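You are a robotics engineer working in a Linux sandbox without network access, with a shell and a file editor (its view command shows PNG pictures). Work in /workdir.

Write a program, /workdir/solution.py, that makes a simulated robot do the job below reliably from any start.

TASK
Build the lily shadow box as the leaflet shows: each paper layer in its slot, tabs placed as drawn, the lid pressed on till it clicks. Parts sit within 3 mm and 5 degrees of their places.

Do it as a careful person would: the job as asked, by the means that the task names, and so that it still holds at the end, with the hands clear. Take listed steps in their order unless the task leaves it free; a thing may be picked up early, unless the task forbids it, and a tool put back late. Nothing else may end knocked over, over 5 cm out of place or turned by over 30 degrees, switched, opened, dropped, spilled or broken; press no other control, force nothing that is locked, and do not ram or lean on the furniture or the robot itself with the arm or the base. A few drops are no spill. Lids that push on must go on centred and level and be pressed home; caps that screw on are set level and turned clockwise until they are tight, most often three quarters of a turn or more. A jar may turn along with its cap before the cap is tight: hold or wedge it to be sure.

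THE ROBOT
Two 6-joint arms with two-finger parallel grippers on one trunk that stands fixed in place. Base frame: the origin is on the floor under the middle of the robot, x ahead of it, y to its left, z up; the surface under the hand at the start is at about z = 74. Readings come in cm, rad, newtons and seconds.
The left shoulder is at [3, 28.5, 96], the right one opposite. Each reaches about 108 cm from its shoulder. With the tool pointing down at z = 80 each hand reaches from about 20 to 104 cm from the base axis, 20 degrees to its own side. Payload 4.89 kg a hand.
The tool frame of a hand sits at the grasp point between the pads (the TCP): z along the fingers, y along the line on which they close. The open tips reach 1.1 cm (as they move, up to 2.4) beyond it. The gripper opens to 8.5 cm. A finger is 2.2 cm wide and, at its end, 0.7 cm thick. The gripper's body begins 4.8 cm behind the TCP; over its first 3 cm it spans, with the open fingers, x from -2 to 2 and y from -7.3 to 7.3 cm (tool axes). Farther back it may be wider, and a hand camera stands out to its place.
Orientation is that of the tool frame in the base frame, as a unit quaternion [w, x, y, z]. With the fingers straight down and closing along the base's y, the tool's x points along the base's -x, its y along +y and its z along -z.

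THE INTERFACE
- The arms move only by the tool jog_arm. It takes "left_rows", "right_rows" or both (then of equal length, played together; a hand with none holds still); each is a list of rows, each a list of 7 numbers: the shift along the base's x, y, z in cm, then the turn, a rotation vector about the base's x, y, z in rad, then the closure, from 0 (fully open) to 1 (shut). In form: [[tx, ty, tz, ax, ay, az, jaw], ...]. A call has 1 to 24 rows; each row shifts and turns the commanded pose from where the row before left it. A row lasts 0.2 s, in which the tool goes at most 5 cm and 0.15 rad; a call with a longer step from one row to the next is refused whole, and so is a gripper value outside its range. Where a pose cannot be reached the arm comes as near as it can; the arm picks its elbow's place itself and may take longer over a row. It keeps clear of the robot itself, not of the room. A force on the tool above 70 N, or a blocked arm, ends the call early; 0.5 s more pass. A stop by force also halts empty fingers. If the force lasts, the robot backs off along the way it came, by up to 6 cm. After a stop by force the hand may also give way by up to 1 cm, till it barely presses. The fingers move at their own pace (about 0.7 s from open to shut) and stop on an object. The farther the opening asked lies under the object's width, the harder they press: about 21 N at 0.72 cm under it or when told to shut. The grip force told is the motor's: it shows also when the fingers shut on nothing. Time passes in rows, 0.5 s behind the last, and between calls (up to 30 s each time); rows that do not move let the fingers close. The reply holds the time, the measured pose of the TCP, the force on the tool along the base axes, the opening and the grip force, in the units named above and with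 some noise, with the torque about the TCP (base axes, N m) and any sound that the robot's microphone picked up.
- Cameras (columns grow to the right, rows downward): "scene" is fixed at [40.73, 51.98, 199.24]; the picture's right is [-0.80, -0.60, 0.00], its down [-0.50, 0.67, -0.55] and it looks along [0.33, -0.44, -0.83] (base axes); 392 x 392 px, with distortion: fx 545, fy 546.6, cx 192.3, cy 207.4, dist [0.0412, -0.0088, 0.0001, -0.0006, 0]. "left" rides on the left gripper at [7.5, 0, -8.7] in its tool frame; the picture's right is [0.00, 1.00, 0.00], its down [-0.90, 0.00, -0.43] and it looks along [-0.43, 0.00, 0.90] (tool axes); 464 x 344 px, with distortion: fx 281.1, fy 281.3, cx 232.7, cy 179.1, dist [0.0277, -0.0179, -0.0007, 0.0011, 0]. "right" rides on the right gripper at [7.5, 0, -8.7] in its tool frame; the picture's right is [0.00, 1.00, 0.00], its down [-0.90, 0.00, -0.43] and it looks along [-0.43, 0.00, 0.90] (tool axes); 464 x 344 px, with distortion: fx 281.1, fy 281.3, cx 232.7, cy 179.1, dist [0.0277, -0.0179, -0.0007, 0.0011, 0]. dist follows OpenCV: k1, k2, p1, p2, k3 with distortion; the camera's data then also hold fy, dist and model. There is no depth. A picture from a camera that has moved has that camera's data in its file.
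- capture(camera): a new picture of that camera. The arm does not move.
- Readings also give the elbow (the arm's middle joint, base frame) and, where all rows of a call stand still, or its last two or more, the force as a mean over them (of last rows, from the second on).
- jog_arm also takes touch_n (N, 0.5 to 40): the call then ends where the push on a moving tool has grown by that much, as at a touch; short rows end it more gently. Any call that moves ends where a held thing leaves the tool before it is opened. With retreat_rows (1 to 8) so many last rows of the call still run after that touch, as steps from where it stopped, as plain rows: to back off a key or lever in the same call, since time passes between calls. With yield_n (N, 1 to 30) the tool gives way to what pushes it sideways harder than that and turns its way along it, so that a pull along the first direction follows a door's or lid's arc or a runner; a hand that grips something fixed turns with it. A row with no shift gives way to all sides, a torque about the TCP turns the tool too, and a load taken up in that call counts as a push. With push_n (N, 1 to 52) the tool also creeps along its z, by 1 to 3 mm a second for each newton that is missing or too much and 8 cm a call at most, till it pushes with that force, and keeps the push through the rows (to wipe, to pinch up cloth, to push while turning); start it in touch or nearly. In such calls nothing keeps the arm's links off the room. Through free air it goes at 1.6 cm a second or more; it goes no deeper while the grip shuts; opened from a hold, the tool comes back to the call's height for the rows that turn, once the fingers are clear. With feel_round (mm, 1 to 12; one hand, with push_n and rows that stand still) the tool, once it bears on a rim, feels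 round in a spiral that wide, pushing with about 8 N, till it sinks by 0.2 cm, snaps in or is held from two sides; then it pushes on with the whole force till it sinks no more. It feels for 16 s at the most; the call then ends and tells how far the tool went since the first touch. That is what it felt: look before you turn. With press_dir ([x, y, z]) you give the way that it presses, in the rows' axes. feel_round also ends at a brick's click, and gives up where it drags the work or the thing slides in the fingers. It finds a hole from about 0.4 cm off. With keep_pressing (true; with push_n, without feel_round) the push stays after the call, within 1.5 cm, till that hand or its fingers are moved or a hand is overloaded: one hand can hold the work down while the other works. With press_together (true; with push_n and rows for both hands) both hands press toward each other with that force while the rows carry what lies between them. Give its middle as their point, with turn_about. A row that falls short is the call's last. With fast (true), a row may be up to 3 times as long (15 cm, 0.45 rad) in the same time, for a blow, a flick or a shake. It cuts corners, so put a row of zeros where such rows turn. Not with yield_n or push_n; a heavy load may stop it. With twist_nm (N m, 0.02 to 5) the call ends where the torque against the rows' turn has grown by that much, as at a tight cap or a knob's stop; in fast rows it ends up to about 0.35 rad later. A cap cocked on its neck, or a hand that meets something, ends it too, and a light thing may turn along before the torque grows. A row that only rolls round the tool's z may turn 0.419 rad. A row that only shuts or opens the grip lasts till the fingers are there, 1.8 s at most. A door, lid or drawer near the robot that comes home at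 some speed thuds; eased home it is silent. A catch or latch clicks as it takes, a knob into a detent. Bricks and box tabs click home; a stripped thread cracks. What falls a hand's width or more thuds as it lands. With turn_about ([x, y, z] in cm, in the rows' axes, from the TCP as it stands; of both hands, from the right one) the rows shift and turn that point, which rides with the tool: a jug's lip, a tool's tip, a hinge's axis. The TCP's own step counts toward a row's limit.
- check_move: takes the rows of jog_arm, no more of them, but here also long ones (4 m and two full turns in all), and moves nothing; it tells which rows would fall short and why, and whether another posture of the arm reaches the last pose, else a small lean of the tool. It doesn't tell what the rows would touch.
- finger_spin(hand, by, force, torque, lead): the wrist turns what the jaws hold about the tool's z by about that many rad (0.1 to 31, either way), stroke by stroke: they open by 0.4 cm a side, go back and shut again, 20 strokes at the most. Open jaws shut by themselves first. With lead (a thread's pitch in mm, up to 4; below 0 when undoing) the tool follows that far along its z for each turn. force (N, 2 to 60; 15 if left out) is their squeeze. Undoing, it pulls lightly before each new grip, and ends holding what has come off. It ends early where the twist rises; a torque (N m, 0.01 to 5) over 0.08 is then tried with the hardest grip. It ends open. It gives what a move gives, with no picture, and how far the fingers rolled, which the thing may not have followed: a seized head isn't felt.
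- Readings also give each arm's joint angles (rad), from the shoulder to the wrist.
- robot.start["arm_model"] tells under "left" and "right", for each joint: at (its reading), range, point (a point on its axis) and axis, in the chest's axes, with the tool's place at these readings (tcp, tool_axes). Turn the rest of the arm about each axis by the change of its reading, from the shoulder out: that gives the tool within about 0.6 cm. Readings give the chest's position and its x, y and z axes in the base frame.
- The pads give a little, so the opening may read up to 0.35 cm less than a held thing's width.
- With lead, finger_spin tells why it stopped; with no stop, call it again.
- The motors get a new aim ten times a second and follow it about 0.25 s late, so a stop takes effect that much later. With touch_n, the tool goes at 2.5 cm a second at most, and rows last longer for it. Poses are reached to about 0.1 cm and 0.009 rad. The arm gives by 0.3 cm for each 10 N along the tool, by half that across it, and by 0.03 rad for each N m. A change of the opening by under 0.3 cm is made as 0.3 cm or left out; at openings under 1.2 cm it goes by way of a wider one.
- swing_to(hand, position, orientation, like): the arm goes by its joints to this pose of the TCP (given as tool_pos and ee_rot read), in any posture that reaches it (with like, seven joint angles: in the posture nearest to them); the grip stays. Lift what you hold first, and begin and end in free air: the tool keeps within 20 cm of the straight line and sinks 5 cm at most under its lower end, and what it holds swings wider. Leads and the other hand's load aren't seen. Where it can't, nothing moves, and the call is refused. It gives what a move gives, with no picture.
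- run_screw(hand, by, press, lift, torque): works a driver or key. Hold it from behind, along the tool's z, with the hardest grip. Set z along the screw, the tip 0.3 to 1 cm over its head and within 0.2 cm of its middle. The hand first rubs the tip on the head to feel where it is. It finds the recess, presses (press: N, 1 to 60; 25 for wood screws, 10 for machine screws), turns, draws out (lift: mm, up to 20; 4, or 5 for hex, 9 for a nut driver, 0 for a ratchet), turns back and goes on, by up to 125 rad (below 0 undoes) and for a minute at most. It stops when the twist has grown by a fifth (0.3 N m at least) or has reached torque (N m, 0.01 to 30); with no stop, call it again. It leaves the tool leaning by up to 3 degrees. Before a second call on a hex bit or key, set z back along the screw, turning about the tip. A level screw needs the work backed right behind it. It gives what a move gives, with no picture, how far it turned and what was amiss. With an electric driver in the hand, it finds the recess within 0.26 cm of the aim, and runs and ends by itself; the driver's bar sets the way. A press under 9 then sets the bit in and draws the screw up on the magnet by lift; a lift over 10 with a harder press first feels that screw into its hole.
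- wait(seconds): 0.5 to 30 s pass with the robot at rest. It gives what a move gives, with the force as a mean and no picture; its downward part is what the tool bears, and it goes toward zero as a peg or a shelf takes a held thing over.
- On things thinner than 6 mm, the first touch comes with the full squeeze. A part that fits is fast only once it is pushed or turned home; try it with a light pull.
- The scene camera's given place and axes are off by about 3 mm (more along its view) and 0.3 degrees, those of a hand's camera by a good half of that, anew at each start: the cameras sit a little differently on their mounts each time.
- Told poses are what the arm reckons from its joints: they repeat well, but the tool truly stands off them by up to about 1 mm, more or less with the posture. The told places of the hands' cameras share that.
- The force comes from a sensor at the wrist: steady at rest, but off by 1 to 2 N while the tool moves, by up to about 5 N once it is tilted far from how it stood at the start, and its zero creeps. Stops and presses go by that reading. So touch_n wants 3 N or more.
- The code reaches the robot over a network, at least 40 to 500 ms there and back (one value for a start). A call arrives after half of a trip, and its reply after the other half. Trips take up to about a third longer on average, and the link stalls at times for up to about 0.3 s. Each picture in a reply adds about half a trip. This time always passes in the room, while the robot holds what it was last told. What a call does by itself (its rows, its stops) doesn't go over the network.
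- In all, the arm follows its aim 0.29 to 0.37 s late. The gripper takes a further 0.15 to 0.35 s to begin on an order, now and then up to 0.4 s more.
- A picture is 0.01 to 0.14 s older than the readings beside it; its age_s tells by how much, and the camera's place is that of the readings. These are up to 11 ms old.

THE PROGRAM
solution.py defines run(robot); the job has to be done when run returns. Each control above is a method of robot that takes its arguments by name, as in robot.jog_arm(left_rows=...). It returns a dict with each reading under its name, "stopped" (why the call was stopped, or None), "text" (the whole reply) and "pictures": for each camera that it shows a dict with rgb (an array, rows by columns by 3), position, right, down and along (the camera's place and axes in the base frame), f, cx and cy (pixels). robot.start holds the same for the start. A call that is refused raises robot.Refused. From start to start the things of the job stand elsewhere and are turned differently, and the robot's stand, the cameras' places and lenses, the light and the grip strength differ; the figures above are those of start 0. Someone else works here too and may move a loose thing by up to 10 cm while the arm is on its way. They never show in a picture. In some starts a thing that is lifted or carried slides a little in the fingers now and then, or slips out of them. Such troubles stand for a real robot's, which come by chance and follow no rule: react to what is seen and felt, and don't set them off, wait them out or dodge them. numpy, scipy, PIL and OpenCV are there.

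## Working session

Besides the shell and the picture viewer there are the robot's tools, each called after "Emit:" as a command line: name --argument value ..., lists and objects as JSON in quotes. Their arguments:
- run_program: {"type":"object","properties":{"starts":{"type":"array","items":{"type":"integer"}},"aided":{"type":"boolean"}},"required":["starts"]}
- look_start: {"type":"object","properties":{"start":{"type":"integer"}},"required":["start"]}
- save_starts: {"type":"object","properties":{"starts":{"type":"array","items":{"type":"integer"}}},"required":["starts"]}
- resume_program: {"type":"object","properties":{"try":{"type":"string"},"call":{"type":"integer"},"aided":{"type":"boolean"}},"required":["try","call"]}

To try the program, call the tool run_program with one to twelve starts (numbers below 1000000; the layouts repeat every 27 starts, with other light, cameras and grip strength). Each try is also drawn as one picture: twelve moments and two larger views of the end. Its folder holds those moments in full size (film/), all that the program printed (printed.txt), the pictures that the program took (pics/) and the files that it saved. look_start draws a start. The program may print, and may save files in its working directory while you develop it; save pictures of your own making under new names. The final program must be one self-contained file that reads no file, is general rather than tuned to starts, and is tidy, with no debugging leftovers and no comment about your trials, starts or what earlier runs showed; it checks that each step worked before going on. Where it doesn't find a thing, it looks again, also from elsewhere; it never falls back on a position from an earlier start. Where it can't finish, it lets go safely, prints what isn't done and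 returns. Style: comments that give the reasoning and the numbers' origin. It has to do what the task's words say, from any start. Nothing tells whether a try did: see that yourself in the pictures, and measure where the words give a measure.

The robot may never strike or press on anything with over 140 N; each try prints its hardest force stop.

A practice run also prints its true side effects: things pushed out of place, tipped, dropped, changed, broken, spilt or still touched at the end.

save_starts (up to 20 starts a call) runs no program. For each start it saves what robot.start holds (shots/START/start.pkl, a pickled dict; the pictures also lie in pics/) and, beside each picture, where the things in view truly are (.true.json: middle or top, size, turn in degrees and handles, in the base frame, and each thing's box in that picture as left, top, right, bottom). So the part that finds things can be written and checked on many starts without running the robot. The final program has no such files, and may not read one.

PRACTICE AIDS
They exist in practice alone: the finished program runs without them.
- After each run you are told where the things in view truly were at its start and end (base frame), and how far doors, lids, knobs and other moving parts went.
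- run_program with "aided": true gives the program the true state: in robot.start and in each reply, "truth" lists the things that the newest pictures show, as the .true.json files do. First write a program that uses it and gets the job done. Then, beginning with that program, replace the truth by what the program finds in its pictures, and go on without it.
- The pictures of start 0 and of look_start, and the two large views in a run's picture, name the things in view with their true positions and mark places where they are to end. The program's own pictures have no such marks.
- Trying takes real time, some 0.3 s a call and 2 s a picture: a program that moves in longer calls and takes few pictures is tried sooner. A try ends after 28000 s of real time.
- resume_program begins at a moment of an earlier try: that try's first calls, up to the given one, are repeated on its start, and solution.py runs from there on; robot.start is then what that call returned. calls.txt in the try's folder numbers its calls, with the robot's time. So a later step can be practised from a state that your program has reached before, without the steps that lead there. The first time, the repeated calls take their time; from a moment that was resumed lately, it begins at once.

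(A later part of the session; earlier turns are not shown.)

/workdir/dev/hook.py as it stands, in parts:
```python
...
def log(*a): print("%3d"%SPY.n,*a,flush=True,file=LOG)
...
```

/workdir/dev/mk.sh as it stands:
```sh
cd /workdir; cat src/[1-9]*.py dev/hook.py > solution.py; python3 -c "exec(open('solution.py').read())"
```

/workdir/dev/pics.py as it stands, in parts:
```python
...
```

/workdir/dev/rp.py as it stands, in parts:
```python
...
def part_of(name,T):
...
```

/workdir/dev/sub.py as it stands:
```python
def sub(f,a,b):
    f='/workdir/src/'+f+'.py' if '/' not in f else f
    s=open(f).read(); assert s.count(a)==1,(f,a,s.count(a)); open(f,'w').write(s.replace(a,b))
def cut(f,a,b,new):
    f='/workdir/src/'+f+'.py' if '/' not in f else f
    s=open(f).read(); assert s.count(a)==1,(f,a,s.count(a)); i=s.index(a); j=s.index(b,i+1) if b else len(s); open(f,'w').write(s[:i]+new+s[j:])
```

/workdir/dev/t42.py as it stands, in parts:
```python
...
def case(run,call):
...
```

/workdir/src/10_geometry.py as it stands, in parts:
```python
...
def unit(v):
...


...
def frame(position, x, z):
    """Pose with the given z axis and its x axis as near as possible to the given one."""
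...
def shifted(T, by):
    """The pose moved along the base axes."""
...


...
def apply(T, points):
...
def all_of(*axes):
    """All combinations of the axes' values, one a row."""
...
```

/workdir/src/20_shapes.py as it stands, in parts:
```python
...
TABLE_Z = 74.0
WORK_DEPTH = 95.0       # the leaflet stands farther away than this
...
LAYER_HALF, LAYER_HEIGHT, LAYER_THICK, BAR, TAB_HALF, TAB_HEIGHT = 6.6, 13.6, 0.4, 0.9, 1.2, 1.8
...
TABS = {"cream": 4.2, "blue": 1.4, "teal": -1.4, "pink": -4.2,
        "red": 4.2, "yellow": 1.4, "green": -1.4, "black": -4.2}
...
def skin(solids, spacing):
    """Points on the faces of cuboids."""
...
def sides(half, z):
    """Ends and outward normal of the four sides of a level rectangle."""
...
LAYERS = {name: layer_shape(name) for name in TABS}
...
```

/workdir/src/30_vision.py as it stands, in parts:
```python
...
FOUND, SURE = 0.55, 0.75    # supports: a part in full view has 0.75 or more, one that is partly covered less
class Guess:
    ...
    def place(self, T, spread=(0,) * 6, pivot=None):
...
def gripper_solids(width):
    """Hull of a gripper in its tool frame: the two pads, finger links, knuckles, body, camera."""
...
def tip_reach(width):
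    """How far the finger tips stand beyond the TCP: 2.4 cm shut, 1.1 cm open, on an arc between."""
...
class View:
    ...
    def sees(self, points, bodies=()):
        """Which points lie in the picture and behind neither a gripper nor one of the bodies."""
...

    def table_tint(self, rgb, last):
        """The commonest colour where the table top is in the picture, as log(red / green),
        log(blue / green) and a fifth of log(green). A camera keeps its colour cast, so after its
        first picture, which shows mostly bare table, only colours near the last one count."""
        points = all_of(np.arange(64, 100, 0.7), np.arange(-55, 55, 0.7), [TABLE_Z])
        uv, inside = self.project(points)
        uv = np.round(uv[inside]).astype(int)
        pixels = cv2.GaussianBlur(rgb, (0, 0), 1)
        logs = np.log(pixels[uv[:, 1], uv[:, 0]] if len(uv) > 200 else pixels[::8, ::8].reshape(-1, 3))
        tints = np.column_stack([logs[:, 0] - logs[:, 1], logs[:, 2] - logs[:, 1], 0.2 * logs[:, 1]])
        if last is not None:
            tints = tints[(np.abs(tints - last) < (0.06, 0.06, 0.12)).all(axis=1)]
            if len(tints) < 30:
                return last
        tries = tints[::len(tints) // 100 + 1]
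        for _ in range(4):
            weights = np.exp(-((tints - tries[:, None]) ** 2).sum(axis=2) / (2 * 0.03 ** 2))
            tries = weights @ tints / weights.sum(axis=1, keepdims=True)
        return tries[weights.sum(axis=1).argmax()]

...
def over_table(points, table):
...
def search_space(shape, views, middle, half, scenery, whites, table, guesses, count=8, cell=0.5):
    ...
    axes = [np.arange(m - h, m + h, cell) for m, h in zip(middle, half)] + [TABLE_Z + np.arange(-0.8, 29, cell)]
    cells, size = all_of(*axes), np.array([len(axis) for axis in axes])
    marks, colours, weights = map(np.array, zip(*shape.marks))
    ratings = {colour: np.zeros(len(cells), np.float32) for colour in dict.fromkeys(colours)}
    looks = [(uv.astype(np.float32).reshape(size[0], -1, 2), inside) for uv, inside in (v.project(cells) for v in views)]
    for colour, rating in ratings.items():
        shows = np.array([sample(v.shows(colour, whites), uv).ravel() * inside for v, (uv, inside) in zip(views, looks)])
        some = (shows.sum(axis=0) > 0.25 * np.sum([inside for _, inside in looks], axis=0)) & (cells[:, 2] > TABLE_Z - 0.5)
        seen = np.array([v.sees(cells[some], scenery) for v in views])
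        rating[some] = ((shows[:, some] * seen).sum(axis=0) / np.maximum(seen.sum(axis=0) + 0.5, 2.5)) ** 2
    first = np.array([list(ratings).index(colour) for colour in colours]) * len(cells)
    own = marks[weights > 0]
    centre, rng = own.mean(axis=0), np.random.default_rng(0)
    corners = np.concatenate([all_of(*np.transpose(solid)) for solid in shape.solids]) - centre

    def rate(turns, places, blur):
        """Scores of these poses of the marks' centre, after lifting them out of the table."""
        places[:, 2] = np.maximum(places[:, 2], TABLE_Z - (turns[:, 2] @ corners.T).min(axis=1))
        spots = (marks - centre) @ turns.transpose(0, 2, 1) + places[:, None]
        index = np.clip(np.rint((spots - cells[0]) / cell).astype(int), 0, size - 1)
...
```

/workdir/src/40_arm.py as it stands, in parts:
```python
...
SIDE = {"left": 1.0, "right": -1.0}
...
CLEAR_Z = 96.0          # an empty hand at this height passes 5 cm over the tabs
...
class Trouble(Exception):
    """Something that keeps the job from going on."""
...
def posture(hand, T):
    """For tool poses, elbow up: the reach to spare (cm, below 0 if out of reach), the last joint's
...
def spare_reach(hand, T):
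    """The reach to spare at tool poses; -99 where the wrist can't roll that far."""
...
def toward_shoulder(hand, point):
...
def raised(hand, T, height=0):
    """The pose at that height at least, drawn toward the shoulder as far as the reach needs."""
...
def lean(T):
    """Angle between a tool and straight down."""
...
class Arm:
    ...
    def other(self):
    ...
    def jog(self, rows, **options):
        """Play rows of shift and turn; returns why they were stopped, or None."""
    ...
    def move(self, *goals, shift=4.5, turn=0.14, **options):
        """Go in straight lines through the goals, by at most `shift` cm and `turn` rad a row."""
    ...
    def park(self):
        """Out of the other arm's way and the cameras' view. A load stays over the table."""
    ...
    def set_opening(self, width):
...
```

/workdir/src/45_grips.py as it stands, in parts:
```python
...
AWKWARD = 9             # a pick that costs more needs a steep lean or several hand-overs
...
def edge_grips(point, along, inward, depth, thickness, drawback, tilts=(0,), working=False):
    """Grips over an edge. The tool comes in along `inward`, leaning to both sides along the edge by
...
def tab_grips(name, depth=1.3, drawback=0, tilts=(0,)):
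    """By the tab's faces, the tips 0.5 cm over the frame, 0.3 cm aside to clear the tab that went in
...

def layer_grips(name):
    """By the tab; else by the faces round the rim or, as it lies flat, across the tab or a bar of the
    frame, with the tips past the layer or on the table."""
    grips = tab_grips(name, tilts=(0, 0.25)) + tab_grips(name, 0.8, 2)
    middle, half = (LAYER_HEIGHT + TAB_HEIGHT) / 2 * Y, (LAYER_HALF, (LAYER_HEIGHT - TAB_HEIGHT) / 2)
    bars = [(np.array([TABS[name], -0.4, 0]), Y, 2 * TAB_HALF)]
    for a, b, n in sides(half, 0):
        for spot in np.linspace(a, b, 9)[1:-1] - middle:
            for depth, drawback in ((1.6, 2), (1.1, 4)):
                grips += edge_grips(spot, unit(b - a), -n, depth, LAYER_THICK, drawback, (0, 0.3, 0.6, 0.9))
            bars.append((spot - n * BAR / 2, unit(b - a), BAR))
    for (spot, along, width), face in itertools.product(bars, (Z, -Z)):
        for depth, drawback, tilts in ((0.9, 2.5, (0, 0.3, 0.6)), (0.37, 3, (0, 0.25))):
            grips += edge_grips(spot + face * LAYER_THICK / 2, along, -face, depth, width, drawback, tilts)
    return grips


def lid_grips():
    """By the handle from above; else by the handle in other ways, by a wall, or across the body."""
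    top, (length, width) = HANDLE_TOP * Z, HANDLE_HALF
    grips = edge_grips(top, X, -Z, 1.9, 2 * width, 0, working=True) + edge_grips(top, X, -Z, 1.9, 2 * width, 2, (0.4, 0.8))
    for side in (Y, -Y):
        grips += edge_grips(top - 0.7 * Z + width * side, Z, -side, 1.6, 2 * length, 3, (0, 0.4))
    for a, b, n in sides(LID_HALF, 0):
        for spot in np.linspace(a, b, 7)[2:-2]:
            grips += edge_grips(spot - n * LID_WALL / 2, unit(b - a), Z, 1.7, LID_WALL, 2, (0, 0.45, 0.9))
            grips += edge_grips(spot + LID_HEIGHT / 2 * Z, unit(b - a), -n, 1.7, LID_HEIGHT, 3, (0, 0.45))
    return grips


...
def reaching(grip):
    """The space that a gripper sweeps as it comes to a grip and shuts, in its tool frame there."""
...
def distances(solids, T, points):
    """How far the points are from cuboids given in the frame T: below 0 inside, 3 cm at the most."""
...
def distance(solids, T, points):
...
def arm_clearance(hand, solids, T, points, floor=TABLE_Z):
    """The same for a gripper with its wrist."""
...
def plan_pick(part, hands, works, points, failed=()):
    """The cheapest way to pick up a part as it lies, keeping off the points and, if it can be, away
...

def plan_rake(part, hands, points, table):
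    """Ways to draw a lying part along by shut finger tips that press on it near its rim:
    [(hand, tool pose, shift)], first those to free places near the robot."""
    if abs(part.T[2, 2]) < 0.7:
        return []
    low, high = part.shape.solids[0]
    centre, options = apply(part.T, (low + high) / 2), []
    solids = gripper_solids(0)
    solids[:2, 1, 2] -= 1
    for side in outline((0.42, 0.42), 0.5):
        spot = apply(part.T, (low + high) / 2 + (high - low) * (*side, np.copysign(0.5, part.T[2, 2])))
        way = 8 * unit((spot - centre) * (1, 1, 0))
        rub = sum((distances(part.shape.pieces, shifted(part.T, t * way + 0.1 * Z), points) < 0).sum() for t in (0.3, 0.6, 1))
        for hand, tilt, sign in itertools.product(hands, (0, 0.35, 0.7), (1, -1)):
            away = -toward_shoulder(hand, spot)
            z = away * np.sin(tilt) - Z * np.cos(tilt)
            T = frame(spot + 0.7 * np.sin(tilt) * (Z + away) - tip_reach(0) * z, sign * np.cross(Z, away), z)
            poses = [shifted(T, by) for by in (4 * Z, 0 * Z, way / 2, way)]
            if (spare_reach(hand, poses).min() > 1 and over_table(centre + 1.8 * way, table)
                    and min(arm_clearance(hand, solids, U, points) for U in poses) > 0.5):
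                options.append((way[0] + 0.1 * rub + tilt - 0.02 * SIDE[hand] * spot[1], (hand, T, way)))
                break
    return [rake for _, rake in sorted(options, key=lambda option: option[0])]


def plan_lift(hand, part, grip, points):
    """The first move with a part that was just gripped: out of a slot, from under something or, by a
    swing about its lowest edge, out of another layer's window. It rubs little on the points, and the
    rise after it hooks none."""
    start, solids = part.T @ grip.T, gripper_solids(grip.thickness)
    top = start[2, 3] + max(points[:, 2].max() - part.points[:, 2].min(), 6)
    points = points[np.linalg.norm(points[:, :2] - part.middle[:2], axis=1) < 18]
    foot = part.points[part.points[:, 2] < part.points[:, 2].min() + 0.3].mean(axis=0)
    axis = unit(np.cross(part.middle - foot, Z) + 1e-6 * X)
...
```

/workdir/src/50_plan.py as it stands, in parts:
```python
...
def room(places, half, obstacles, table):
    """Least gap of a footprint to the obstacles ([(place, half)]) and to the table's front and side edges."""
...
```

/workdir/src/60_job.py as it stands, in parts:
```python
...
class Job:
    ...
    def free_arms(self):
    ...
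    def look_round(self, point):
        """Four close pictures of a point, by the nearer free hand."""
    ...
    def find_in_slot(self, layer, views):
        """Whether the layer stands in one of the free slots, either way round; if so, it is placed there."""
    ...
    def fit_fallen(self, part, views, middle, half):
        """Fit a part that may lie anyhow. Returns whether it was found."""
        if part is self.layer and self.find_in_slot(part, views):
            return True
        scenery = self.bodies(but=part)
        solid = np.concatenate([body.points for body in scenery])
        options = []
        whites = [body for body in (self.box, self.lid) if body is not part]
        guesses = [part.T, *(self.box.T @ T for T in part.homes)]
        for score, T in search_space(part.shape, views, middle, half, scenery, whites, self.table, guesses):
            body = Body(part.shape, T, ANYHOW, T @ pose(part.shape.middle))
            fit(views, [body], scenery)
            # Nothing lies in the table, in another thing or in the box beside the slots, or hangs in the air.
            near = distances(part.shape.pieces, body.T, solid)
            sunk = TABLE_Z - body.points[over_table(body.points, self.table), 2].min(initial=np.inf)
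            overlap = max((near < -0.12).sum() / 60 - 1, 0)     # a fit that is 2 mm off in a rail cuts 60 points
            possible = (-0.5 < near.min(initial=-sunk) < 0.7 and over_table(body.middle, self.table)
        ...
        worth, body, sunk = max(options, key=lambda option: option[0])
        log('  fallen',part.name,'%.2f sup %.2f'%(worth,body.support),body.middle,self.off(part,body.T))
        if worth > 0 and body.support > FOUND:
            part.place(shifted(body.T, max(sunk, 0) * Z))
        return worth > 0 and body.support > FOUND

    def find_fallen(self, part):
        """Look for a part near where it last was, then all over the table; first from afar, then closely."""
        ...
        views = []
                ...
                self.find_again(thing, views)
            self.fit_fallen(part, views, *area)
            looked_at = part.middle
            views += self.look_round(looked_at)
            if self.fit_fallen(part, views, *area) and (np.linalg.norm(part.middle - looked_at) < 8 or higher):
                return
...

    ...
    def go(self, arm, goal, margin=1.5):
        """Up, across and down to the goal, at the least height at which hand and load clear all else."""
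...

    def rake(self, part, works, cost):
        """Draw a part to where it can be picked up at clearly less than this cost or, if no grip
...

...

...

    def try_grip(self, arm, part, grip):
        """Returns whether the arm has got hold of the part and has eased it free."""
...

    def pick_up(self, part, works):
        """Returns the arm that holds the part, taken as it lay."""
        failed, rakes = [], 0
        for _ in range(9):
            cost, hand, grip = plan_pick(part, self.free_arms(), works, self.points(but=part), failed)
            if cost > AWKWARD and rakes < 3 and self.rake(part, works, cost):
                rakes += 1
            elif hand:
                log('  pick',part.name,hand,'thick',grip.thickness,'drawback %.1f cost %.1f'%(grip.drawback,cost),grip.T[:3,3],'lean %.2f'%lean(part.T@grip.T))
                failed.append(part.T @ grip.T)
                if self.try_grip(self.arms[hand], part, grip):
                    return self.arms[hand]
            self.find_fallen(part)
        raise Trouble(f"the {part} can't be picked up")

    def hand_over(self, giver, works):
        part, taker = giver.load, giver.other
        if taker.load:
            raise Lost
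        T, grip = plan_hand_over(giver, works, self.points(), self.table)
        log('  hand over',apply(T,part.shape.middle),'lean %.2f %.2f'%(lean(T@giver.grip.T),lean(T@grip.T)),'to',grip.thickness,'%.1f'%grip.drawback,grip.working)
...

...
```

```bash
cd /workdir; cat > dev/lg.sh <<'E'
# lg.sh run [lines]: the log without the routine lines
grep -v "cand\|  find \|in slot\|sight\|off \[" /workdir/runs/$1/log.txt | cut -c1-170 | tail -${2:-40}
E
sh dev/lg.sh 025_start6 50
```

```text
  5 DRAG (-1, 2, 0) (-3, 0, 0) 8 0 [62.32  3.69 76.58] [2.4 0.1 6.4]
 14   fallen cream 1.72 sup 0.91 [63.96  1.69 74.26] ERR [ 0.06 -0.01  0.06] tilt 90/90
 14 MOVED [-2.25 -0.05 -0.1 ]
 17 DRAG (0, 2, 0) (0, 8, 0) 3 0 [64.05 11.6  76.76] [ 0.1 -1.   3.4]
 20       TRUTH cream paper layer [63.9, 1.7, 74.2] -> [64.2, 6.3, 74.2] 15.0 90
 26   fallen cream 1.55 sup 0.80 [63.73  8.07 74.33] ERR [-0.47  1.77  0.13] tilt 91/90
 26 MOVED [-0.24  6.37  0.06]
 29 DRAG (0, -2, 0) (0, -8, 0) 8 0 [63.75 -1.86 76.59] [-0.7  3.1  7.4]
 32       TRUTH cream paper layer [64.2, 6.3, 74.2] -> [64.6, 0.2, 74.2] 15.0 90
 38   fallen cream 1.14 sup 0.54 [64.75  0.34 74.4 ] ERR [0.15 0.14 0.2 ] tilt 89/90
 38 MOVED [0. 0. 0.]
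 41 DRAG (0, -3, 0) (0, 6, 0) 8 0 [63.84 10.85 76.6 ] [-0.4 -2.9  7.9]
 44       TRUTH cream paper layer [64.6, 0.2, 74.2] -> [64.5, 5.9, 74.2] 14.0 90
 50   fallen cream 1.55 sup 0.92 [64.52  5.85 74.24] ERR [ 0.02 -0.05  0.04] tilt 90/90
 50 MOVED [ 0.79 -2.21 -0.09]
 53 DRAG (0, 3, 0) (0, -6, 0) 15 0 [64.69  3.03 76.6 ] [-0.6  5.5 14.4]
 56       TRUTH cream paper layer [64.5, 5.9, 74.2] -> [64.8, 0.7, 74.2] 15.0 90
 62   fallen cream 1.67 sup 0.92 [64.87  0.68 74.26] ERR [ 0.07 -0.02  0.06] tilt 90/90
 62 MOVED [ 0.35 -5.17  0.02]
 62 GRIP -0.4 0.25 -1.5139822959899902 left
 62 GRIP -0.4 0.5 -0.8566408157348633 left
 62 GRIP -0.5 0.75 -0.25630950927734375 left
```

```bash
cd /workdir; grep "^ 26\|^ 38" runs/025_start6/log.txt | cut -c1-120; python dev/pics.py view/a.png 0.8 4 025_start6:20,22,24,26,32,34,36,38; sed -n 276,322p src/30_vision.py
```

```text
 26   in slot? cream 0 0.00 sup 0.00 ERR [12.54 -6.29  7.61] tilt 0/90
 26      cand 0.75 sup 0.80 seen 1231 overlap 0.0 True ERR [-0.47  1.77  0.13] tilt 91/90
 26      cand 0.63 sup 0.79 seen 1224 overlap 0.0 True ERR [-0.47  1.76  0.14] tilt 91/90
 26      cand 0.61 sup 0.93 seen 1259 overlap 0.0 True ERR [-0.    0.03  0.15] tilt 89/90
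 26      cand 0.60 sup 0.40 seen 643 overlap 0.0 True ERR [-0.48  1.77  0.17] tilt 90/90
 26      cand 0.58 sup 0.46 seen 745 overlap 0.0 True ERR [-0.25  1.6  -0.19] tilt 91/90
 26      cand 0.58 sup 0.24 seen 370 overlap 0.0 True ERR [-1.45  1.12  0.37] tilt 91/90
 26      cand 0.57 sup 0.78 seen 1192 overlap 0.0 True ERR [ 0.01 -0.01  0.14] tilt 90/90
 26      cand 0.56 sup 0.14 seen 252 overlap 0.0 True ERR [-1.48  1.06  1.58] tilt 103/90
 26      cand 0.33 sup 0.09 seen 95 overlap 0.0 True ERR [ 1.1  14.27  0.02] tilt 88/90
 26      cand 0.33 sup 0.09 seen 98 overlap 0.0 True ERR [ 2.76 13.2   0.21] tilt 93/90
 26      cand 0.26 sup 0.20 seen 264 overlap 0.0 False ERR [ 2.04 12.98 -0.12] tilt 122/90
 26      cand 0.23 sup 0.11 seen 186 overlap 0.0 True ERR [-5.33 -7.    7.3 ] tilt 15/90
 26      cand 0.12 sup 0.13 seen 169 overlap 0.0 False ERR [-0.6  -5.09 -0.17] tilt 99/90
 26      cand 0.00 sup 0.00 seen 0 overlap 0.0 False ERR [12.54 -6.29  7.61] tilt 0/90
 26   fallen cream 1.55 sup 0.80 [63.73  8.07 74.33] ERR [-0.47  1.77  0.13] tilt 91/90
 26 MOVED [-0.24  6.37  0.06]
 38   in slot? cream 0 0.00 sup 1.00 ERR [12.2  -0.16  7.61] tilt 0/90
 38      cand 0.69 sup 0.08 seen 131 overlap 0.0 True ERR [-0.21 -4.75  0.19] tilt 90/90
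 38      cand 0.62 sup 0.12 seen 167 overlap 0.0 False ERR [ 0.89 -2.43  0.24] tilt 71/90
 38      cand 0.61 sup 0.21 seen 302 overlap 0.0 True ERR [ 1.68 -5.83  1.11] tilt 82/90
 38      cand 0.60 sup 0.54 seen 749 overlap 0.0 True ERR [0.15 0.14 0.2 ] tilt 89/90
 38      cand 0.60 sup 0.24 seen 337 overlap 0.0 False ERR [-0.85 -0.06 -0.15] tilt 95/90
 38      cand 0.59 sup 0.26 seen 414 overlap 0.0 True ERR [-1.22 -1.7   0.88] tilt 98/90
 38      cand 0.57 sup 0.16 seen 255 overlap 0.0 False ERR [-0.07 -5.62  0.2 ] tilt 90/90
 38      cand 0.57 sup 0.09 seen 138 overlap 0.0 False ERR [ 1.62 -5.41  0.4 ] tilt 90/90
 38      cand 0.29 sup 0.13 seen 245 overlap 0.0 False ERR [-5.02  0.74  8.88] tilt 151/90
 38      cand 0.21 sup 0.09 seen 163 overlap 0.0 True ERR [-5.98  2.75  9.28] tilt 38/90
 38      cand 0.21 sup 0.09 seen 156 overlap 0.0 True ERR [-4.59  2.76  9.06] tilt 55/90
 38      cand 0.20 sup 0.09 seen 166 overlap 0.0 False ERR [-4.36  1.98  8.91] tilt 67/90
 38      cand 0.05 sup 0.12 seen 154 overlap 0.0 True ERR [-0.83  7.98  0.24] tilt 91/90
 38      cand -0.00 sup 1.00 seen 4 overlap 0.0 False ERR [12.19 -0.17  7.61] tilt 0/90
 38   fallen cream 1.14 sup 0.54 [64.75  0.34 74.4 ] ERR [0.15 0.14 0.2 ] tilt 89/90
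 38 MOVED [0. 0. 0.]

    blurred = {blur: np.concatenate([gaussian_filter(r.reshape(size), blur / cell).ravel() for r in ratings.values()])
               for blur in (0.6, 0.2)}
    odds = ratings[colours[0]].astype(float) ** 2 * over_table(cells, table) + 1e-12     # a bright floor looks cream
    # A fallen part mostly stands about as it was held (the first guess), or lies on a face.
    quarters, many = Rotation.create_group("O").as_matrix(), 7000
    turns = np.concatenate([Rotation.from_quat(rng.normal(size=(many, 4))).as_matrix(),
                            Rotation.from_rotvec(rng.normal(0, 0.3, (many, 3))).as_matrix() @ guesses[0][:3, :3],
                            Rotation.from_rotvec(rng.uniform(0, 7, (many, 1)) * Z).as_matrix() @ rng.choice(quarters, many)])
    places = cells[rng.choice(len(cells), len(turns), p=odds / odds.sum())]
    places -= np.einsum("nij,nj->ni", turns, rng.choice(own, len(turns)) - centre)
    keep = np.argsort(-rate(turns, places, 0.6))[:600]
    turns, places, _ = best(*climb(turns[keep], places[keep], 0.6, 0.9), 16, 3)
    # A part that fits one way nearly fits when turned over or by a quarter, so try all those.
    turns, places = (turns[:, None] @ quarters).reshape(-1, 3, 3), places.repeat(len(quarters), axis=0)
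    found = best(*climb(turns, places, 0.2, 0.35), count, 2)
    return ([(score, frame(place - R @ centre, R[:, 0], R[:, 2])) for R, place, score in zip(*found)]
            + [(rate(T[None, :3, :3], apply(T, [centre]), 0.2)[0], T) for T in guesses])


def find_edges(view, body, others, reach):
    """Look across each visible edge sample of the body, within reach pixels, for the edge in the
    picture. Returns the samples' points, outward normals in the picture, the offsets found along
    these, their weights (0 where nothing was found) and the edge length that each stands for."""
    shape, T = body.shape, body.T
    points = apply(T, shape.edges[:, 0])
    along, face1, face2 = (shape.edges[:, k] @ T[:3, :3].T for k in (1, 2, 3))
    to_eye = view.T[:3, 3] - points
    to_eye /= np.linalg.norm(to_eye, axis=1, keepdims=True)
    shows1, shows2 = (face1 * to_eye).sum(axis=1), (face2 * to_eye).sum(axis=1)
    use = np.where(shape.creases, shows1 > 0.15, shows1 * shows2 < 0)
    use[use] = view.sees((points + 0.06 * (face1 + face2) + 0.3 * to_eye)[use], [body, *others])
    outward = np.where(shape.creases[:, None], face2, face1 + face2)[use]
    points, along, cues = points[use], along[use], shape.cues[use]
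    if not len(points):
        return points, np.zeros((0, 2)), *np.zeros((3, 0))
    uv = view.project(points)[0]
    tangent = view.project(points + 0.4 * along)[0] - uv
    length = np.linalg.norm(tangent, axis=1)
    tangent /= length[:, None] + 1e-9
    normal = tangent[:, ::-1] * [1, -1]
    normal *= np.sign(((view.project(points + 0.1 * outward)[0] - uv) * normal).sum(axis=1))[:, None]

    offsets = np.arange(-reach - 1, reach + 1.01, 0.5)
    lines = [uv[:, None] + offsets[:, None] * normal[:, None] + s * tangent[:, None] for s in (-1.2, 0, 1.2)]
    if reach > 2:       # far from the answer, only an edge of the right kind will do
        profile = np.zeros(lines[0].shape[:2])
```

View /workdir/view/a.png

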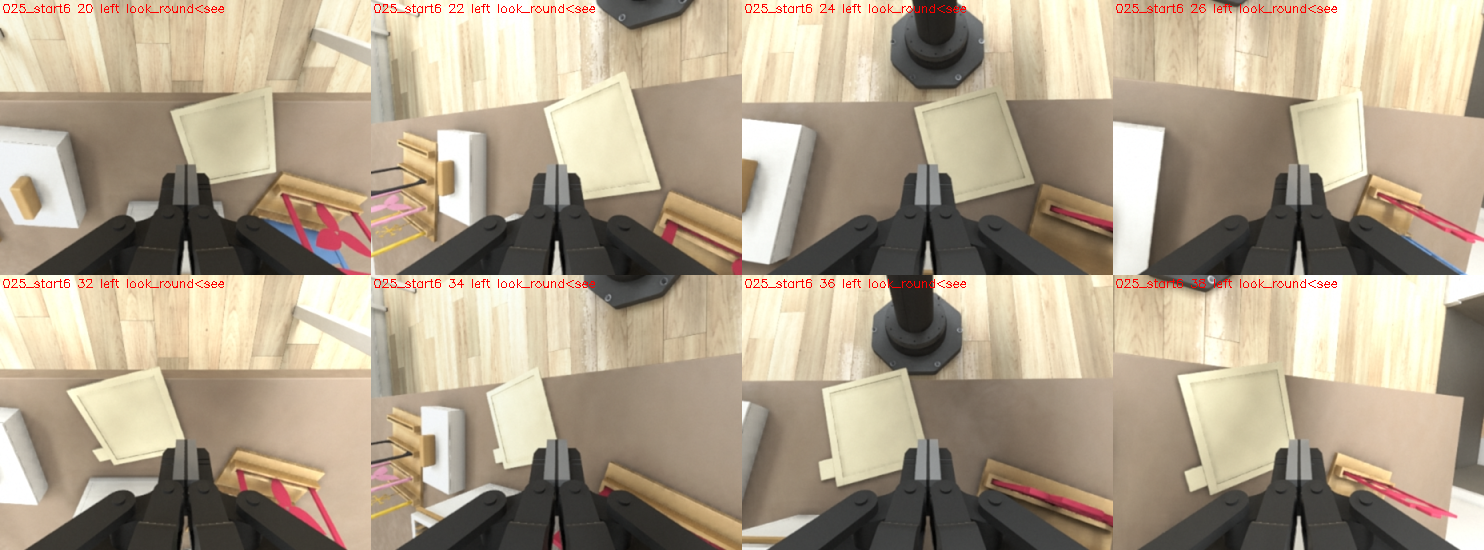

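```bash
cd /workdir; python - <<'E'
exec(open('dev/sub.py').read())
cut('45_grips',"def layer_grips(name):","def lid_grips():",'''def layer_grips(name):
    """By the tab; else by the faces round the rim or, as it lies flat, across a bar of the frame or
    the tab, with the tips past the layer or on the table."""
    grips, bars = tab_grips(name, tilts=(0, 0.25)) + tab_grips(name, 0.8, 2), []
    middle, half = (LAYER_HEIGHT + TAB_HEIGHT) / 2 * Y, (LAYER_HALF, (LAYER_HEIGHT - TAB_HEIGHT) / 2)
    for a, b, n in sides(half, 0):
        for spot in np.linspace(a, b, 9)[1:-1] - middle:
            for depth, drawback in ((1.6, 2), (1.1, 4)):
                grips += edge_grips(spot, unit(b - a), -n, depth, LAYER_THICK, drawback, (0, 0.3, 0.6, 0.9))
            bars.append((spot - n * BAR / 2, unit(b - a)))
    body = skin(LAYERS[name].solids[:1], 0.2)
    for face, (depth, drawback, tilts) in itertools.product((Z, -Z), ((0.9, 2.5, (0, 0.3, 0.6)), (0.37, 3, (0, 0.25, 0.5)))):
        top = face * LAYER_THICK / 2
        for spot, along in bars:
            grips += edge_grips(spot + top, along, -face, depth, BAR, drawback, tilts)
        # On the tab, each lean comes as near to the frame as leaves the fingers 2.5 mm of room.
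        rows = [edge_grips(top + (TABS[name], y, 0), Y, -face, depth, 2 * TAB_HALF, drawback, tilts) for y in np.arange(-2, 1, 0.2)]
        grips += [next(g for g in alike if distance(reaching(g), g.T, body) > 0.25) for alike in zip(*rows)]
    return grips


''')
cut('45_grips',"def plan_rake(","def plan_lift(",'''def plan_press(part, way, hands, points):
    """The hand and tool pose with which shut finger tips can press on a lying part and draw it the
    way, or None. They slip a little, so they start well inside its rim, if they can at its front."""
    low, high = part.shape.solids[0]
    inner = all_of((-0.27, 0, 0.27), (-0.27, 0, 0.27), [np.copysign(0.5, part.T[2, 2])])
    solids = gripper_solids(0)
    solids[:2, 1, 2] -= 1
    for spot in sorted(apply(part.T, (low + high) / 2 + (high - low) * inner), key=lambda spot: -spot @ way):
        for tilt, hand, sign in itertools.product((0, 0.35, 0.7), sorted(hands, key=lambda h: -SIDE[h] * spot[1]), (1, -1)):
            away = -toward_shoulder(hand, spot)
            z = away * np.sin(tilt) - Z * np.cos(tilt)
            T = frame(spot + 0.7 * np.sin(tilt) * (Z + away) - tip_reach(0) * z, sign * np.cross(Z, away), z)
            poses = [shifted(T, by) for by in (way, 4 * Z, 0 * Z, way / 3, way / 1.5)]
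            if (spare_reach(hand, poses).min() > 1 and distance(solids, T, part.points) > 0
                    and all(arm_clearance(hand, solids, U, points) > 0.5 for U in poses)):
                return hand, T
    return None


def plan_rake(part, hands, works, points, table, limit, tried):
    """How to draw a lying part to where picking it up costs less than the limit or, with no limit,
    at least into the open and nearer: (hand, tool pose, the tool's way), or None."""
    lying, middle, options = part.T, part.middle, []
    for length, angle in itertools.product((4, 8, 12, 16), np.arange(16) * np.pi / 8):
        ahead = np.array([np.cos(angle), np.sin(angle), 0])
        goal = middle + length * ahead
        if (abs(lying[2, 2]) > 0.7 and over_table(goal + 3 * ahead - 1.5 * X, table)
                and goal[0] < max(WORK_DEPTH - 9, middle[0] + 0.1)):
            rub = max((distances(part.shape.pieces, shifted(lying, s * ahead + 0.1 * Z), points) < 0).sum()
                      for s in np.arange(2, length + 1, 2))
            free = min(np.hypot(*(points - goal)[:, :2].T).min(), 14)
            spare = max(posture(hand, frame(goal, X, -Z)).spare for hand in hands)
            again = sum(unit(old) @ ahead > 0.9 for old in tried)
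            options.append((0.2 * length + 0.3 * rub - 0.5 * free + 0.5 * max(8 - spare, 0) + 5 * again, length, ahead))
    best = (np.inf, None)
    for cost, length, ahead in sorted(options, key=lambda option: option[0]):
        way = (length + 2) * ahead
        press = cost + AWKWARD < best[0] and plan_press(part, way, hands, points)
        if press:
            part.place(shifted(lying, length * ahead))
            pick = plan_pick(part, hands, works, points).cost
            part.place(lying)
            if pick <= limit and cost + min(pick, 25) < best[0]:
                best = (cost + min(pick, 25), (*press, way))
    return best[1]


''')
cut('60_job',"    def rake(self, part, works, cost):","    def try_grip(",'''    def rake(self, arm, T, way):
        """Press the shut finger tips on a part at T, and draw it along."""
        arm.other.park()
        arm.set_opening(0)
        self.go(arm, shifted(T, 4 * Z))
        arm.move(T, shift=0.5, touch_n=8)
        arm.jog(np.outer([0] * 8 + [1 / 16] * 16, [*way, 0, 0, 0]), push_n=10, press_dir=[0, 0, -1])
        log('  raked',arm.T[:3,3],arm.force)
        arm.move(raised(arm.name, arm.T, CLEAR_Z))

''')
cut('60_job',"    def pick_up(self, part, works):","    def hand_over(",'''    def pick_up(self, part, works):
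        """Returns the arm that holds the part, taken as it lay or after it was drawn to a better place."""
        failed, ways = [], []
        for _ in range(12):
            hands, points = self.free_arms(), self.points(but=part)
            cost, hand, grip = plan_pick(part, hands, works, points, failed)
            rake = cost > AWKWARD and plan_rake(part, hands, works, points, self.table, cost - 6 - 2 * len(ways), ways)
            if rake:
                log('  rake: cost %.1f'%cost,rake[0],rake[1][:3,3],rake[2],'lean %.2f'%lean(rake[1]))
                ways.append(rake[2])
                self.rake(self.arms[rake[0]], *rake[1:])
            elif hand:
                log('  pick',part.name,hand,'thick',grip.thickness,'drawback %.1f cost %.1f'%(grip.drawback,cost),grip.T[:3,3],'lean %.2f'%lean(part.T@grip.T))
                failed.append(part.T @ grip.T)
                if self.try_grip(self.arms[hand], part, grip):
                    return self.arms[hand]
            self.find_fallen(part)
        raise Trouble(f"the {part} can't be picked up")

''')
E
cat dev/t42.py; cat > dev/t52.py <<'E'
exec(open('/workdir/dev/t42.py').read())
for a in sys.argv[1:]:
    job,part,works=case(a.split(':')[0],int(a.split(':')[1])); t0=time.time(); points=job.points(but=part)
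    c,h,g=plan_pick(part,job.arms,works,points,[]); t1=time.time()
    r=plan_rake(part,job.arms,works,points,job.table,c-6,[]) if c>AWKWARD else None
    print(a,part.middle,'%.1f'%c,h,g and (g.thickness,g.drawback,g.T[:3,3],'%.2f'%lean(part.T@g.T)),'%.1fs %.1fs'%(t1-t0,time.time()-t1),r and (r[0],r[1][:3,3],r[2],'%.2f'%lean(r[1])))
    if r:
        part.place(shifted(part.T,r[2]-2*unit(r[2]))); c,h,g=plan_pick(part,job.arms,works,points,[]); print('   then %.1f'%c,h,g and (g.thickness,g.drawback,g.T[:3,3],'%.2f'%lean(part.T@g.T)))
E
OMP_NUM_THREADS=1 python dev/t52.py 022_start1:106 022_start18:102 022_start6:288 022_start2:522
```

```text
exec(open('/workdir/dev/rp.py').read())
def case(run,call):
    S,ST=load('/workdir/runs/'+run); st=next(s for n,s in ST if s['call']==call and n=='pick_up')
    st=dict(st,layer=st['layer'] and (st['layer'][0].split()[0],st['layer'][1]))
    job=restore(st,S[st['shots']-1]['read']); part=job.layer or job.lid
    def works(hand,grip): return grip.working and max(job.reach_over(hand,h@grip.T,RIM_RISE+2) for h in part.homes)>0.3
    return job,part,works
if sys.argv[0].endswith('t42.py'):
  for a in sys.argv[1:]:
    job,part,works=case(a.split(':')[0],int(a.split(':')[1])); t0=time.time()
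    ch=plan_pick(part,job.arms,works,job.points(but=part),[])
    print(a,part.middle,ch and (ch[0],ch[1].thickness,ch[1].drawback,ch[1].T[:3,3],lean(part.T@ch[1].T),(part.T@ch[1].T)[:3,2:].T,posture(ch[0],part.T@ch[1].T).joints),'%.0fs'%(time.time()-t0))
022_start1:106 [ 68.56 -16.38  75.66] 7.7 right (0.9, np.float64(4.5), array([-6.15, -3.6 , -2.46]), '0.30') 0.5s 0.0s None
022_start18:102 [ 74.79 -16.77  75.94] 11.1 right (0.9, np.float64(4.5), array([-6.15, -5.08,  2.46]), '0.38') 0.2s 39.6s None
022_start6:288 [66.21  1.75 74.37] 10.2 left (0.9, 4.5, array([ -6.15, -11.8 ,  -2.46]), '0.50') 1.0s 40.5s None
022_start2:522 [96.24 -2.71 74.37] 10.1 right (0.9, 4.5, array([ -6.15, -11.8 ,   2.46]), '0.49') 0.5s 15.2s None
```

```bash
cd /workdir; python - <<'E'
exec(open('dev/sub.py').read())
sub('45_grips',"((0.9, 2.5, (0, 0.3, 0.6)), (0.37, 3, (0, 0.25, 0.5)))):","((0.9, 2.5, (0, 0.3, 0.6)), (0.37, 3, (0, 0.25)))):")
sub('45_grips',"""        rows = [edge_grips(top + (TABS[name], y, 0), Y, -face, depth, 2 * TAB_HALF, drawback, tilts) for y in np.arange(-2, 1, 0.2)]""",
"""        rows = [edge_grips(top + (TABS[name], y, 0), Y, -face, depth, 2 * TAB_HALF, drawback, (0, 0.25, 0.5))
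                for y in np.arange(-2, 1, 0.2)]""")
E
OMP_NUM_THREADS=1 python dev/t52.py 022_start1:106 022_start18:102 022_start6:288 022_start2:522; python - <<'E'
exec(open('/workdir/dev/rp.py').read())
p=part_of('cream',np.eye(4))
for g in p.grips:
    if g.thickness>0.5 and g.T[2,2]<0 and g.T[1,0]>0: print(g.thickness,g.drawback,apply(g.T,[0,0,tip_reach(g.thickness)]),g.T[:3,2])
E
```

```text
022_start1:106 [ 68.56 -16.38  75.66] inf None None 0.0s 3.9s ('right', array([ 64.04, -13.02,  77.54]), array([-2.3 ,  5.54,  0.  ]), '0.35')
   then 11.5 right (2.4, 3.75, array([ 4.2 , -0.78, -2.37]), '0.45')
022_start18:102 [ 74.79 -16.77  75.94] inf None None 0.0s 2.5s ('left', array([ 69.45, -15.77,  78.39]), array([-10.,   0.,   0.]), '0.00')
   then 9.9 right (2.4, 3, array([ 4.2 , -0.4 ,  2.17]), '0.17')
022_start6:288 [66.21  1.75 74.37] inf None None 0.0s 5.0s ('left', array([61.73,  4.8 , 77.02]), array([-5.36, 12.93,  0.  ]), '0.00')
   then 12.8 left (2.4, 3.75, array([ 4.2 , -0.78, -2.37]), '0.25')
022_start2:522 [96.24 -2.71 74.37] inf None None 0.0s 4.6s ('right', array([92.34, -0.41, 77.08]), array([-6.89, 16.63,  0.  ]), '0.35')
   then 14.7 left (2.4, np.float64(3.75), array([ 4.2 , -0.42,  2.37]), '0.26')
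2.4 4.0 [ 4.2  -0.8  -0.17] [-0.   -0.48 -0.88]
2.4 3.25 [ 4.2  -0.4  -0.43] [-0.   -0.25 -0.97]
2.4 2.5 [ 4.2 -0.4 -0.7] [ 0.  0. -1.]
2.4 3.25 [ 4.2  -0.2  -0.43] [ 0.    0.25 -0.97]
2.4 4.0 [ 4.2  -0.   -0.17] [ 0.    0.48 -0.88]
2.4 4.5 [ 4.2  -1.8   0.36] [-0.   -0.48 -0.88]
2.4 3.75 [ 4.2 -1.   0.1] [-0.   -0.25 -0.97]
2.4 3 [ 4.2  -0.4  -0.17] [ 0.  0. -1.]
2.4 3.75 [ 4.2 -0.2  0.1] [ 0.    0.25 -0.97]
2.4 4.5 [ 4.2  -0.2   0.36] [ 0.    0.48 -0.88]
```

```bash
cd /workdir; cat dev/ft.sh; cat dev/t35.py; cat dev/t36.py; wc /tmp/ft*.txt; tail -3 /tmp/ft0.txt | cut -c1-200
```

```text
cd /workdir; export OMP_NUM_THREADS=1 OPENBLAS_NUM_THREADS=1; ls -d "$@" | xargs -P2 -n1 python3 dev/t34.py 2>&1 | sort > /tmp/ft.txt
echo "cases $(wc -l < /tmp/ft.txt)  overview ok $(cut -d'|' -f2 /tmp/ft.txt | grep -c ok)  all ok $(cut -d'|' -f3 /tmp/ft.txt | grep -c ok)"; grep -vE '\| ok.*\| ok' /tmp/ft.txt
exec(open('/workdir/dev/t34.py').read())
run,call=sys.argv[1],int(sys.argv[2]); n=int(sys.argv[3]) if len(sys.argv)>3 else 8
name,st,nx,shots,t=next(c for c in cases(run,99) if c[1]['call']==call)
st=dict(st); st['layer']=st['layer'] and (name,st['layer'][1])
job=restore(st,shots[0]['read']); part=job.layer if name!='lid' else job.lid
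V=[view(job,s) for s in shots]
for thing in (job.box,*job.racks): job.find_again(thing,V[:4])
print(t['centre'],t['yaw'],t['tilt']); VERB[0]=True
Job.off=lambda s,p,T:'%s tilt %.0f'%(apply(T,p.shape.middle)-t['centre'],np.degrees(np.arccos(T[2,2 if name=='lid' else 1])))
part.place(shifted(part.T,(TABLE_Z+3-part.middle[2])*Z))
ok=job.fit_fallen(part,V[:n],part.middle[:2],(26,26))
col=name if name!='lid' else 'white'
ims=[draw(v,[part],1,scenery=job.bodies(but=part)) for v in V]+[cv2.cvtColor((v.shows(col,[b for b in (job.box,job.lid) if b is not part])*255).astype(np.uint8),cv2.COLOR_GRAY2BGR) for v in V]
tile([cv2.resize(i,None,fx=.85,fy=.85,interpolation=cv2.INTER_AREA) for i in ims],4,'view/a.png')
# t36.py run:call[:filter] ... verbose finder on one case
exec(open('/workdir/dev/t34.py').read())
for a in sys.argv[1:]:
    run,call,*flt=a.split(':')
    def log(*x):
        l=' '.join(map(str,x))
        if not flt or any(f in l for f in flt): print(l[:130])
    for name,st,nx,shots,t in cases('runs/'+run,9):
        if st['call']!=int(call): continue
        st=dict(st); st['layer']=st['layer'] and (name,st['layer'][1])
        job=restore(st,shots[0]['read']); part=job.layer if name!='lid' else job.lid
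        V=[view(job,s) for s in shots]; l0=log; log=lambda *a:0
        for thing in (job.box,*job.racks): job.find_again(thing,V[:4])
        log=l0; T0=part.T; print(a,t['centre'],t['tilt'],job.table)
        for n in (4,8):
            part.place(shifted(T0,(TABLE_Z+0.8-apply(T0,part.shape.points)[:,2].min())*Z)); job.fit_fallen(part,V[:n],part.middle[:2],(26,26))
        tile([draw(v,[part],1,scenery=job.bodies(but=part)) for v in V],4,'view/a.png')
  53 1319 6123 /tmp/ft.txt
   7  158  733 /tmp/ft0.txt
  60 1477 6856 total
020_start20 368 teal   tilt  19 | WRONG e 0.8 tilt  20 1.23 sup 0.92 2.0s | ok    e 0.1 tilt  18 1.21 sup 0.85 3.6s
021_start22 118 cream  tilt  44 | WRONG e 1.3 tilt  36 1.14 sup 0.67 2.5s | ok    e 0.2 tilt  44 1.38 sup 0.86 5.6s
021_start24 189 cream  tilt  10 | miss  e 1.7 tilt   0 1.00 sup 0.48 2.7s | ok    e 0.3 tilt   9 1.63 sup 0.94 4.4s
```

```bash
cd /workdir; cat dev/t34.py; head -3 /tmp/ft0.txt | cut -c1-200; cut -c1-12 /tmp/ft.txt | sort -u | tr '\n' ' '
```

```text
# offline finder test on recorded find_fallen calls
exec(open('/workdir/dev/rp.py').read())
if os.environ.get('PATCH'): exec(open(os.environ['PATCH']).read())
def cases(run,most=2):
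    S,ST=load(run); seen={}
    for i,(n,st) in enumerate(ST):
        if n!='find_fallen': continue
        k=st['shots']
        if len(S)<k+8: continue
        name=st['layer'][0].split()[0] if st['layer'] else 'lid'
        t=next((truth(s,name) for s in S[k:k+8][::-1] if truth(s,name)),None)
        if not t: continue
        key=(name,*np.round(np.array(t['centre'])/2)); seen[key]=seen.get(key,0)+1
        if seen[key]>most: continue
        nx=ST[i+1][1] if i+1<len(ST) else st
        yield name,st,nx,S[k:k+8],t
def evaluate(run):
    out=[]
    for name,st,nx,shots,t in cases(run,1):
        st=dict(st); st['layer']=st['layer'] and (name,st['layer'][1])
        job=restore(st,shots[0]['read']); part=job.layer if name!='lid' else job.lid
        V=[view(job,s) for s in shots]
        for thing in (job.box,*job.racks): job.find_again(thing,V[:4])
        T0=part.T; row='%s %3d %-6s tilt %3d'%(run[5:],st['call'],name,t['tilt'])
        for n in (4,8):
            part.place(shifted(T0,(TABLE_Z+0.8-apply(T0,part.shape.points)[:,2].min())*Z)); t0=time.time(); LAST.clear()
            ok=job.fit_fallen(part,V[:n],part.middle[:2],(26,26))
            e=np.linalg.norm(part.middle-t['centre']); tilt=np.degrees(np.arccos(np.clip(part.T[2,2 if name=='lid' else 1],-1,1)))
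            good=ok and e<0.55 and abs(tilt-t['tilt'])<5
            row+=' | %-5s e %.1f tilt %3d %s %.1fs'%('ok' if good else 'WRONG' if ok else 'miss',e,tilt,LAST.get('f',''),time.time()-t0)
        print(row,flush=True)
LAST={}
def log(*a):
    if VERB[0]: print(*a)
    if a[0]=='  fallen': LAST['f']=a[2]
if sys.argv[0].endswith('t34.py'):
    for run in sys.argv[1:]: evaluate(run)
cases 53  overview ok 47  all ok 53
020_start13 662 yellow tilt 100 | WRONG e 10.1 tilt  39 1.03 sup 0.65 2.0s | ok    e 0.2 tilt 100 1.83 sup 0.94 3.6s
020_start14 148 blue   tilt   3 | WRONG e 0.8 tilt   1 1.46 sup 0.80 1.5s | ok    e 0.2 tilt   2 1.69 sup 0.87 3.0s
020_start12  020_start13  020_start14  020_start17  020_start19  020_start20  020_start25  021_start22  021_start24  021_start25  021_start26  
```

```bash
cd /workdir; python - <<'E'
exec(open('dev/sub.py').read())
sub('30_vision','''    def table_tint(self, rgb, last):''','''    def behind(self, points):
        """Where the lines of sight through the points meet the table's level."""
        eye = self.T[:3, 3]
        return eye + (points - eye) * (eye[2] - TABLE_Z) / np.maximum(eye[2] - points[:, 2:], 0.1)

    def table_tint(self, rgb, last):''')
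sub('30_vision','''        seen = np.array([v.sees(cells[some], scenery) for v in views])
''','''        seen = np.array([v.sees(cells[some], scenery) for v in views])
        if colour in ("cream", "white"):        # a bright floor looks like these
            seen &= [over_table(v.behind(cells[some]), table) for v in views]
''')
sub('30_vision',"""** 2 * over_table(cells, table) + 1e-12     # a bright floor looks cream""","""** 2 * over_table(cells, table) + 1e-12""")
sub('60_job','''        """Fit a part that may lie anyhow. Returns whether it was found."""
        if part is self.layer and self.find_in_slot(part, views):
            return True''','''        """Fit a part that may lie anyhow. Returns whether it was found, and where it is likeliest to be."""
        if part is self.layer and self.find_in_slot(part, views):
            return True, part.middle''')
sub('60_job','''        if worth > 0 and body.support > FOUND:
            part.place(shifted(body.T, max(sunk, 0) * Z))
        return worth > 0 and body.support > FOUND
''','''        found = worth > 0 and body.support > FOUND
        if found:
            part.place(shifted(body.T, max(sunk, 0) * Z))
        return found, (body if worth > 0.5 else part).middle
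''')
sub('60_job','''            self.fit_fallen(part, views, *area)
            looked_at = part.middle
            views += self.look_round(looked_at)
            if self.fit_fallen(part, views, *area) and (np.linalg.norm(part.middle - looked_at) < 8 or higher):''','''            _, spot = self.fit_fallen(part, views, *area)
            views += self.look_round(spot)
            found, _ = self.fit_fallen(part, views, *area)
            if found and (np.linalg.norm(part.middle - spot) < 8 or higher):''')
sub('/workdir/dev/t34.py',"ok=job.fit_fallen(part,V[:n],part.middle[:2],(26,26))","ok=job.fit_fallen(part,V[:n],part.middle[:2],(26,26))[0]")
E
time sh dev/ft.sh runs/020_* runs/021_* runs/022_* > /tmp/ft0.txt; cat /tmp/ft0.txt | cut -c1-140
```

```text
cases 125  overview ok 114  all ok 124
020_start13 662 yellow tilt 100 | WRONG e 10.1 tilt  39 1.03 sup 0.65 2.2s | ok    e 0.2 tilt 100 1.83 sup 0.94 3.9s
020_start14 148 blue   tilt   3 | WRONG e 0.8 tilt   1 1.46 sup 0.80 1.9s | ok    e 0.2 tilt   2 1.69 sup 0.87 3.1s
020_start20 150 cream  tilt   7 | WRONG e 1.6 tilt 173 1.38 sup 0.89 2.0s | ok    e 0.1 tilt   6 1.54 sup 0.94 4.2s
020_start20 368 teal   tilt  19 | WRONG e 0.8 tilt  20 1.23 sup 0.92 2.0s | ok    e 0.1 tilt  18 1.21 sup 0.85 3.5s
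021_start12 521 yellow tilt 100 | WRONG e 0.7 tilt  97 1.44 sup 0.95 2.0s | ok    e 0.1 tilt 100 1.82 sup 0.91 3.4s
021_start19 414 yellow tilt  72 | WRONG e 6.5 tilt  29 1.01 sup 0.61 2.1s | ok    e 0.1 tilt  71 1.71 sup 0.81 3.6s
021_start20 1105 black  tilt  90 | miss  e 39.2 tilt   0 0.00 sup 0.16 2.2s | miss  e 39.2 tilt   0 0.00 sup 0.15 3.3s
021_start20 121 cream  tilt   6 | WRONG e 1.5 tilt 173 1.41 sup 0.90 1.7s | ok    e 0.1 tilt   6 1.42 sup 0.85 3.8s
021_start22 118 cream  tilt  44 | WRONG e 1.3 tilt  36 1.14 sup 0.67 2.6s | ok    e 0.2 tilt  44 1.39 sup 0.81 5.8s
021_start24 189 cream  tilt  10 | miss  e 1.7 tilt   0 1.00 sup 0.48 2.6s | ok    e 0.3 tilt   9 1.63 sup 0.94 4.4s
022_start6 208 cream  tilt  37 | miss  e 8.1 tilt   2 1.00 sup 0.44 2.9s | ok    e 0.2 tilt  36 1.38 sup 0.81 4.7s
real	8m14.208s
user	15m24.946s
sys	0m38.309s
```

```bash
cd /workdir; sh dev/mk.sh; (cat dev/drop2.py; echo "SEED=1; TARGET='cream'; MOST=4") >> solution.py; python -c "import ast;ast.parse(open('solution.py').read())"
```

```text
(no output)
```

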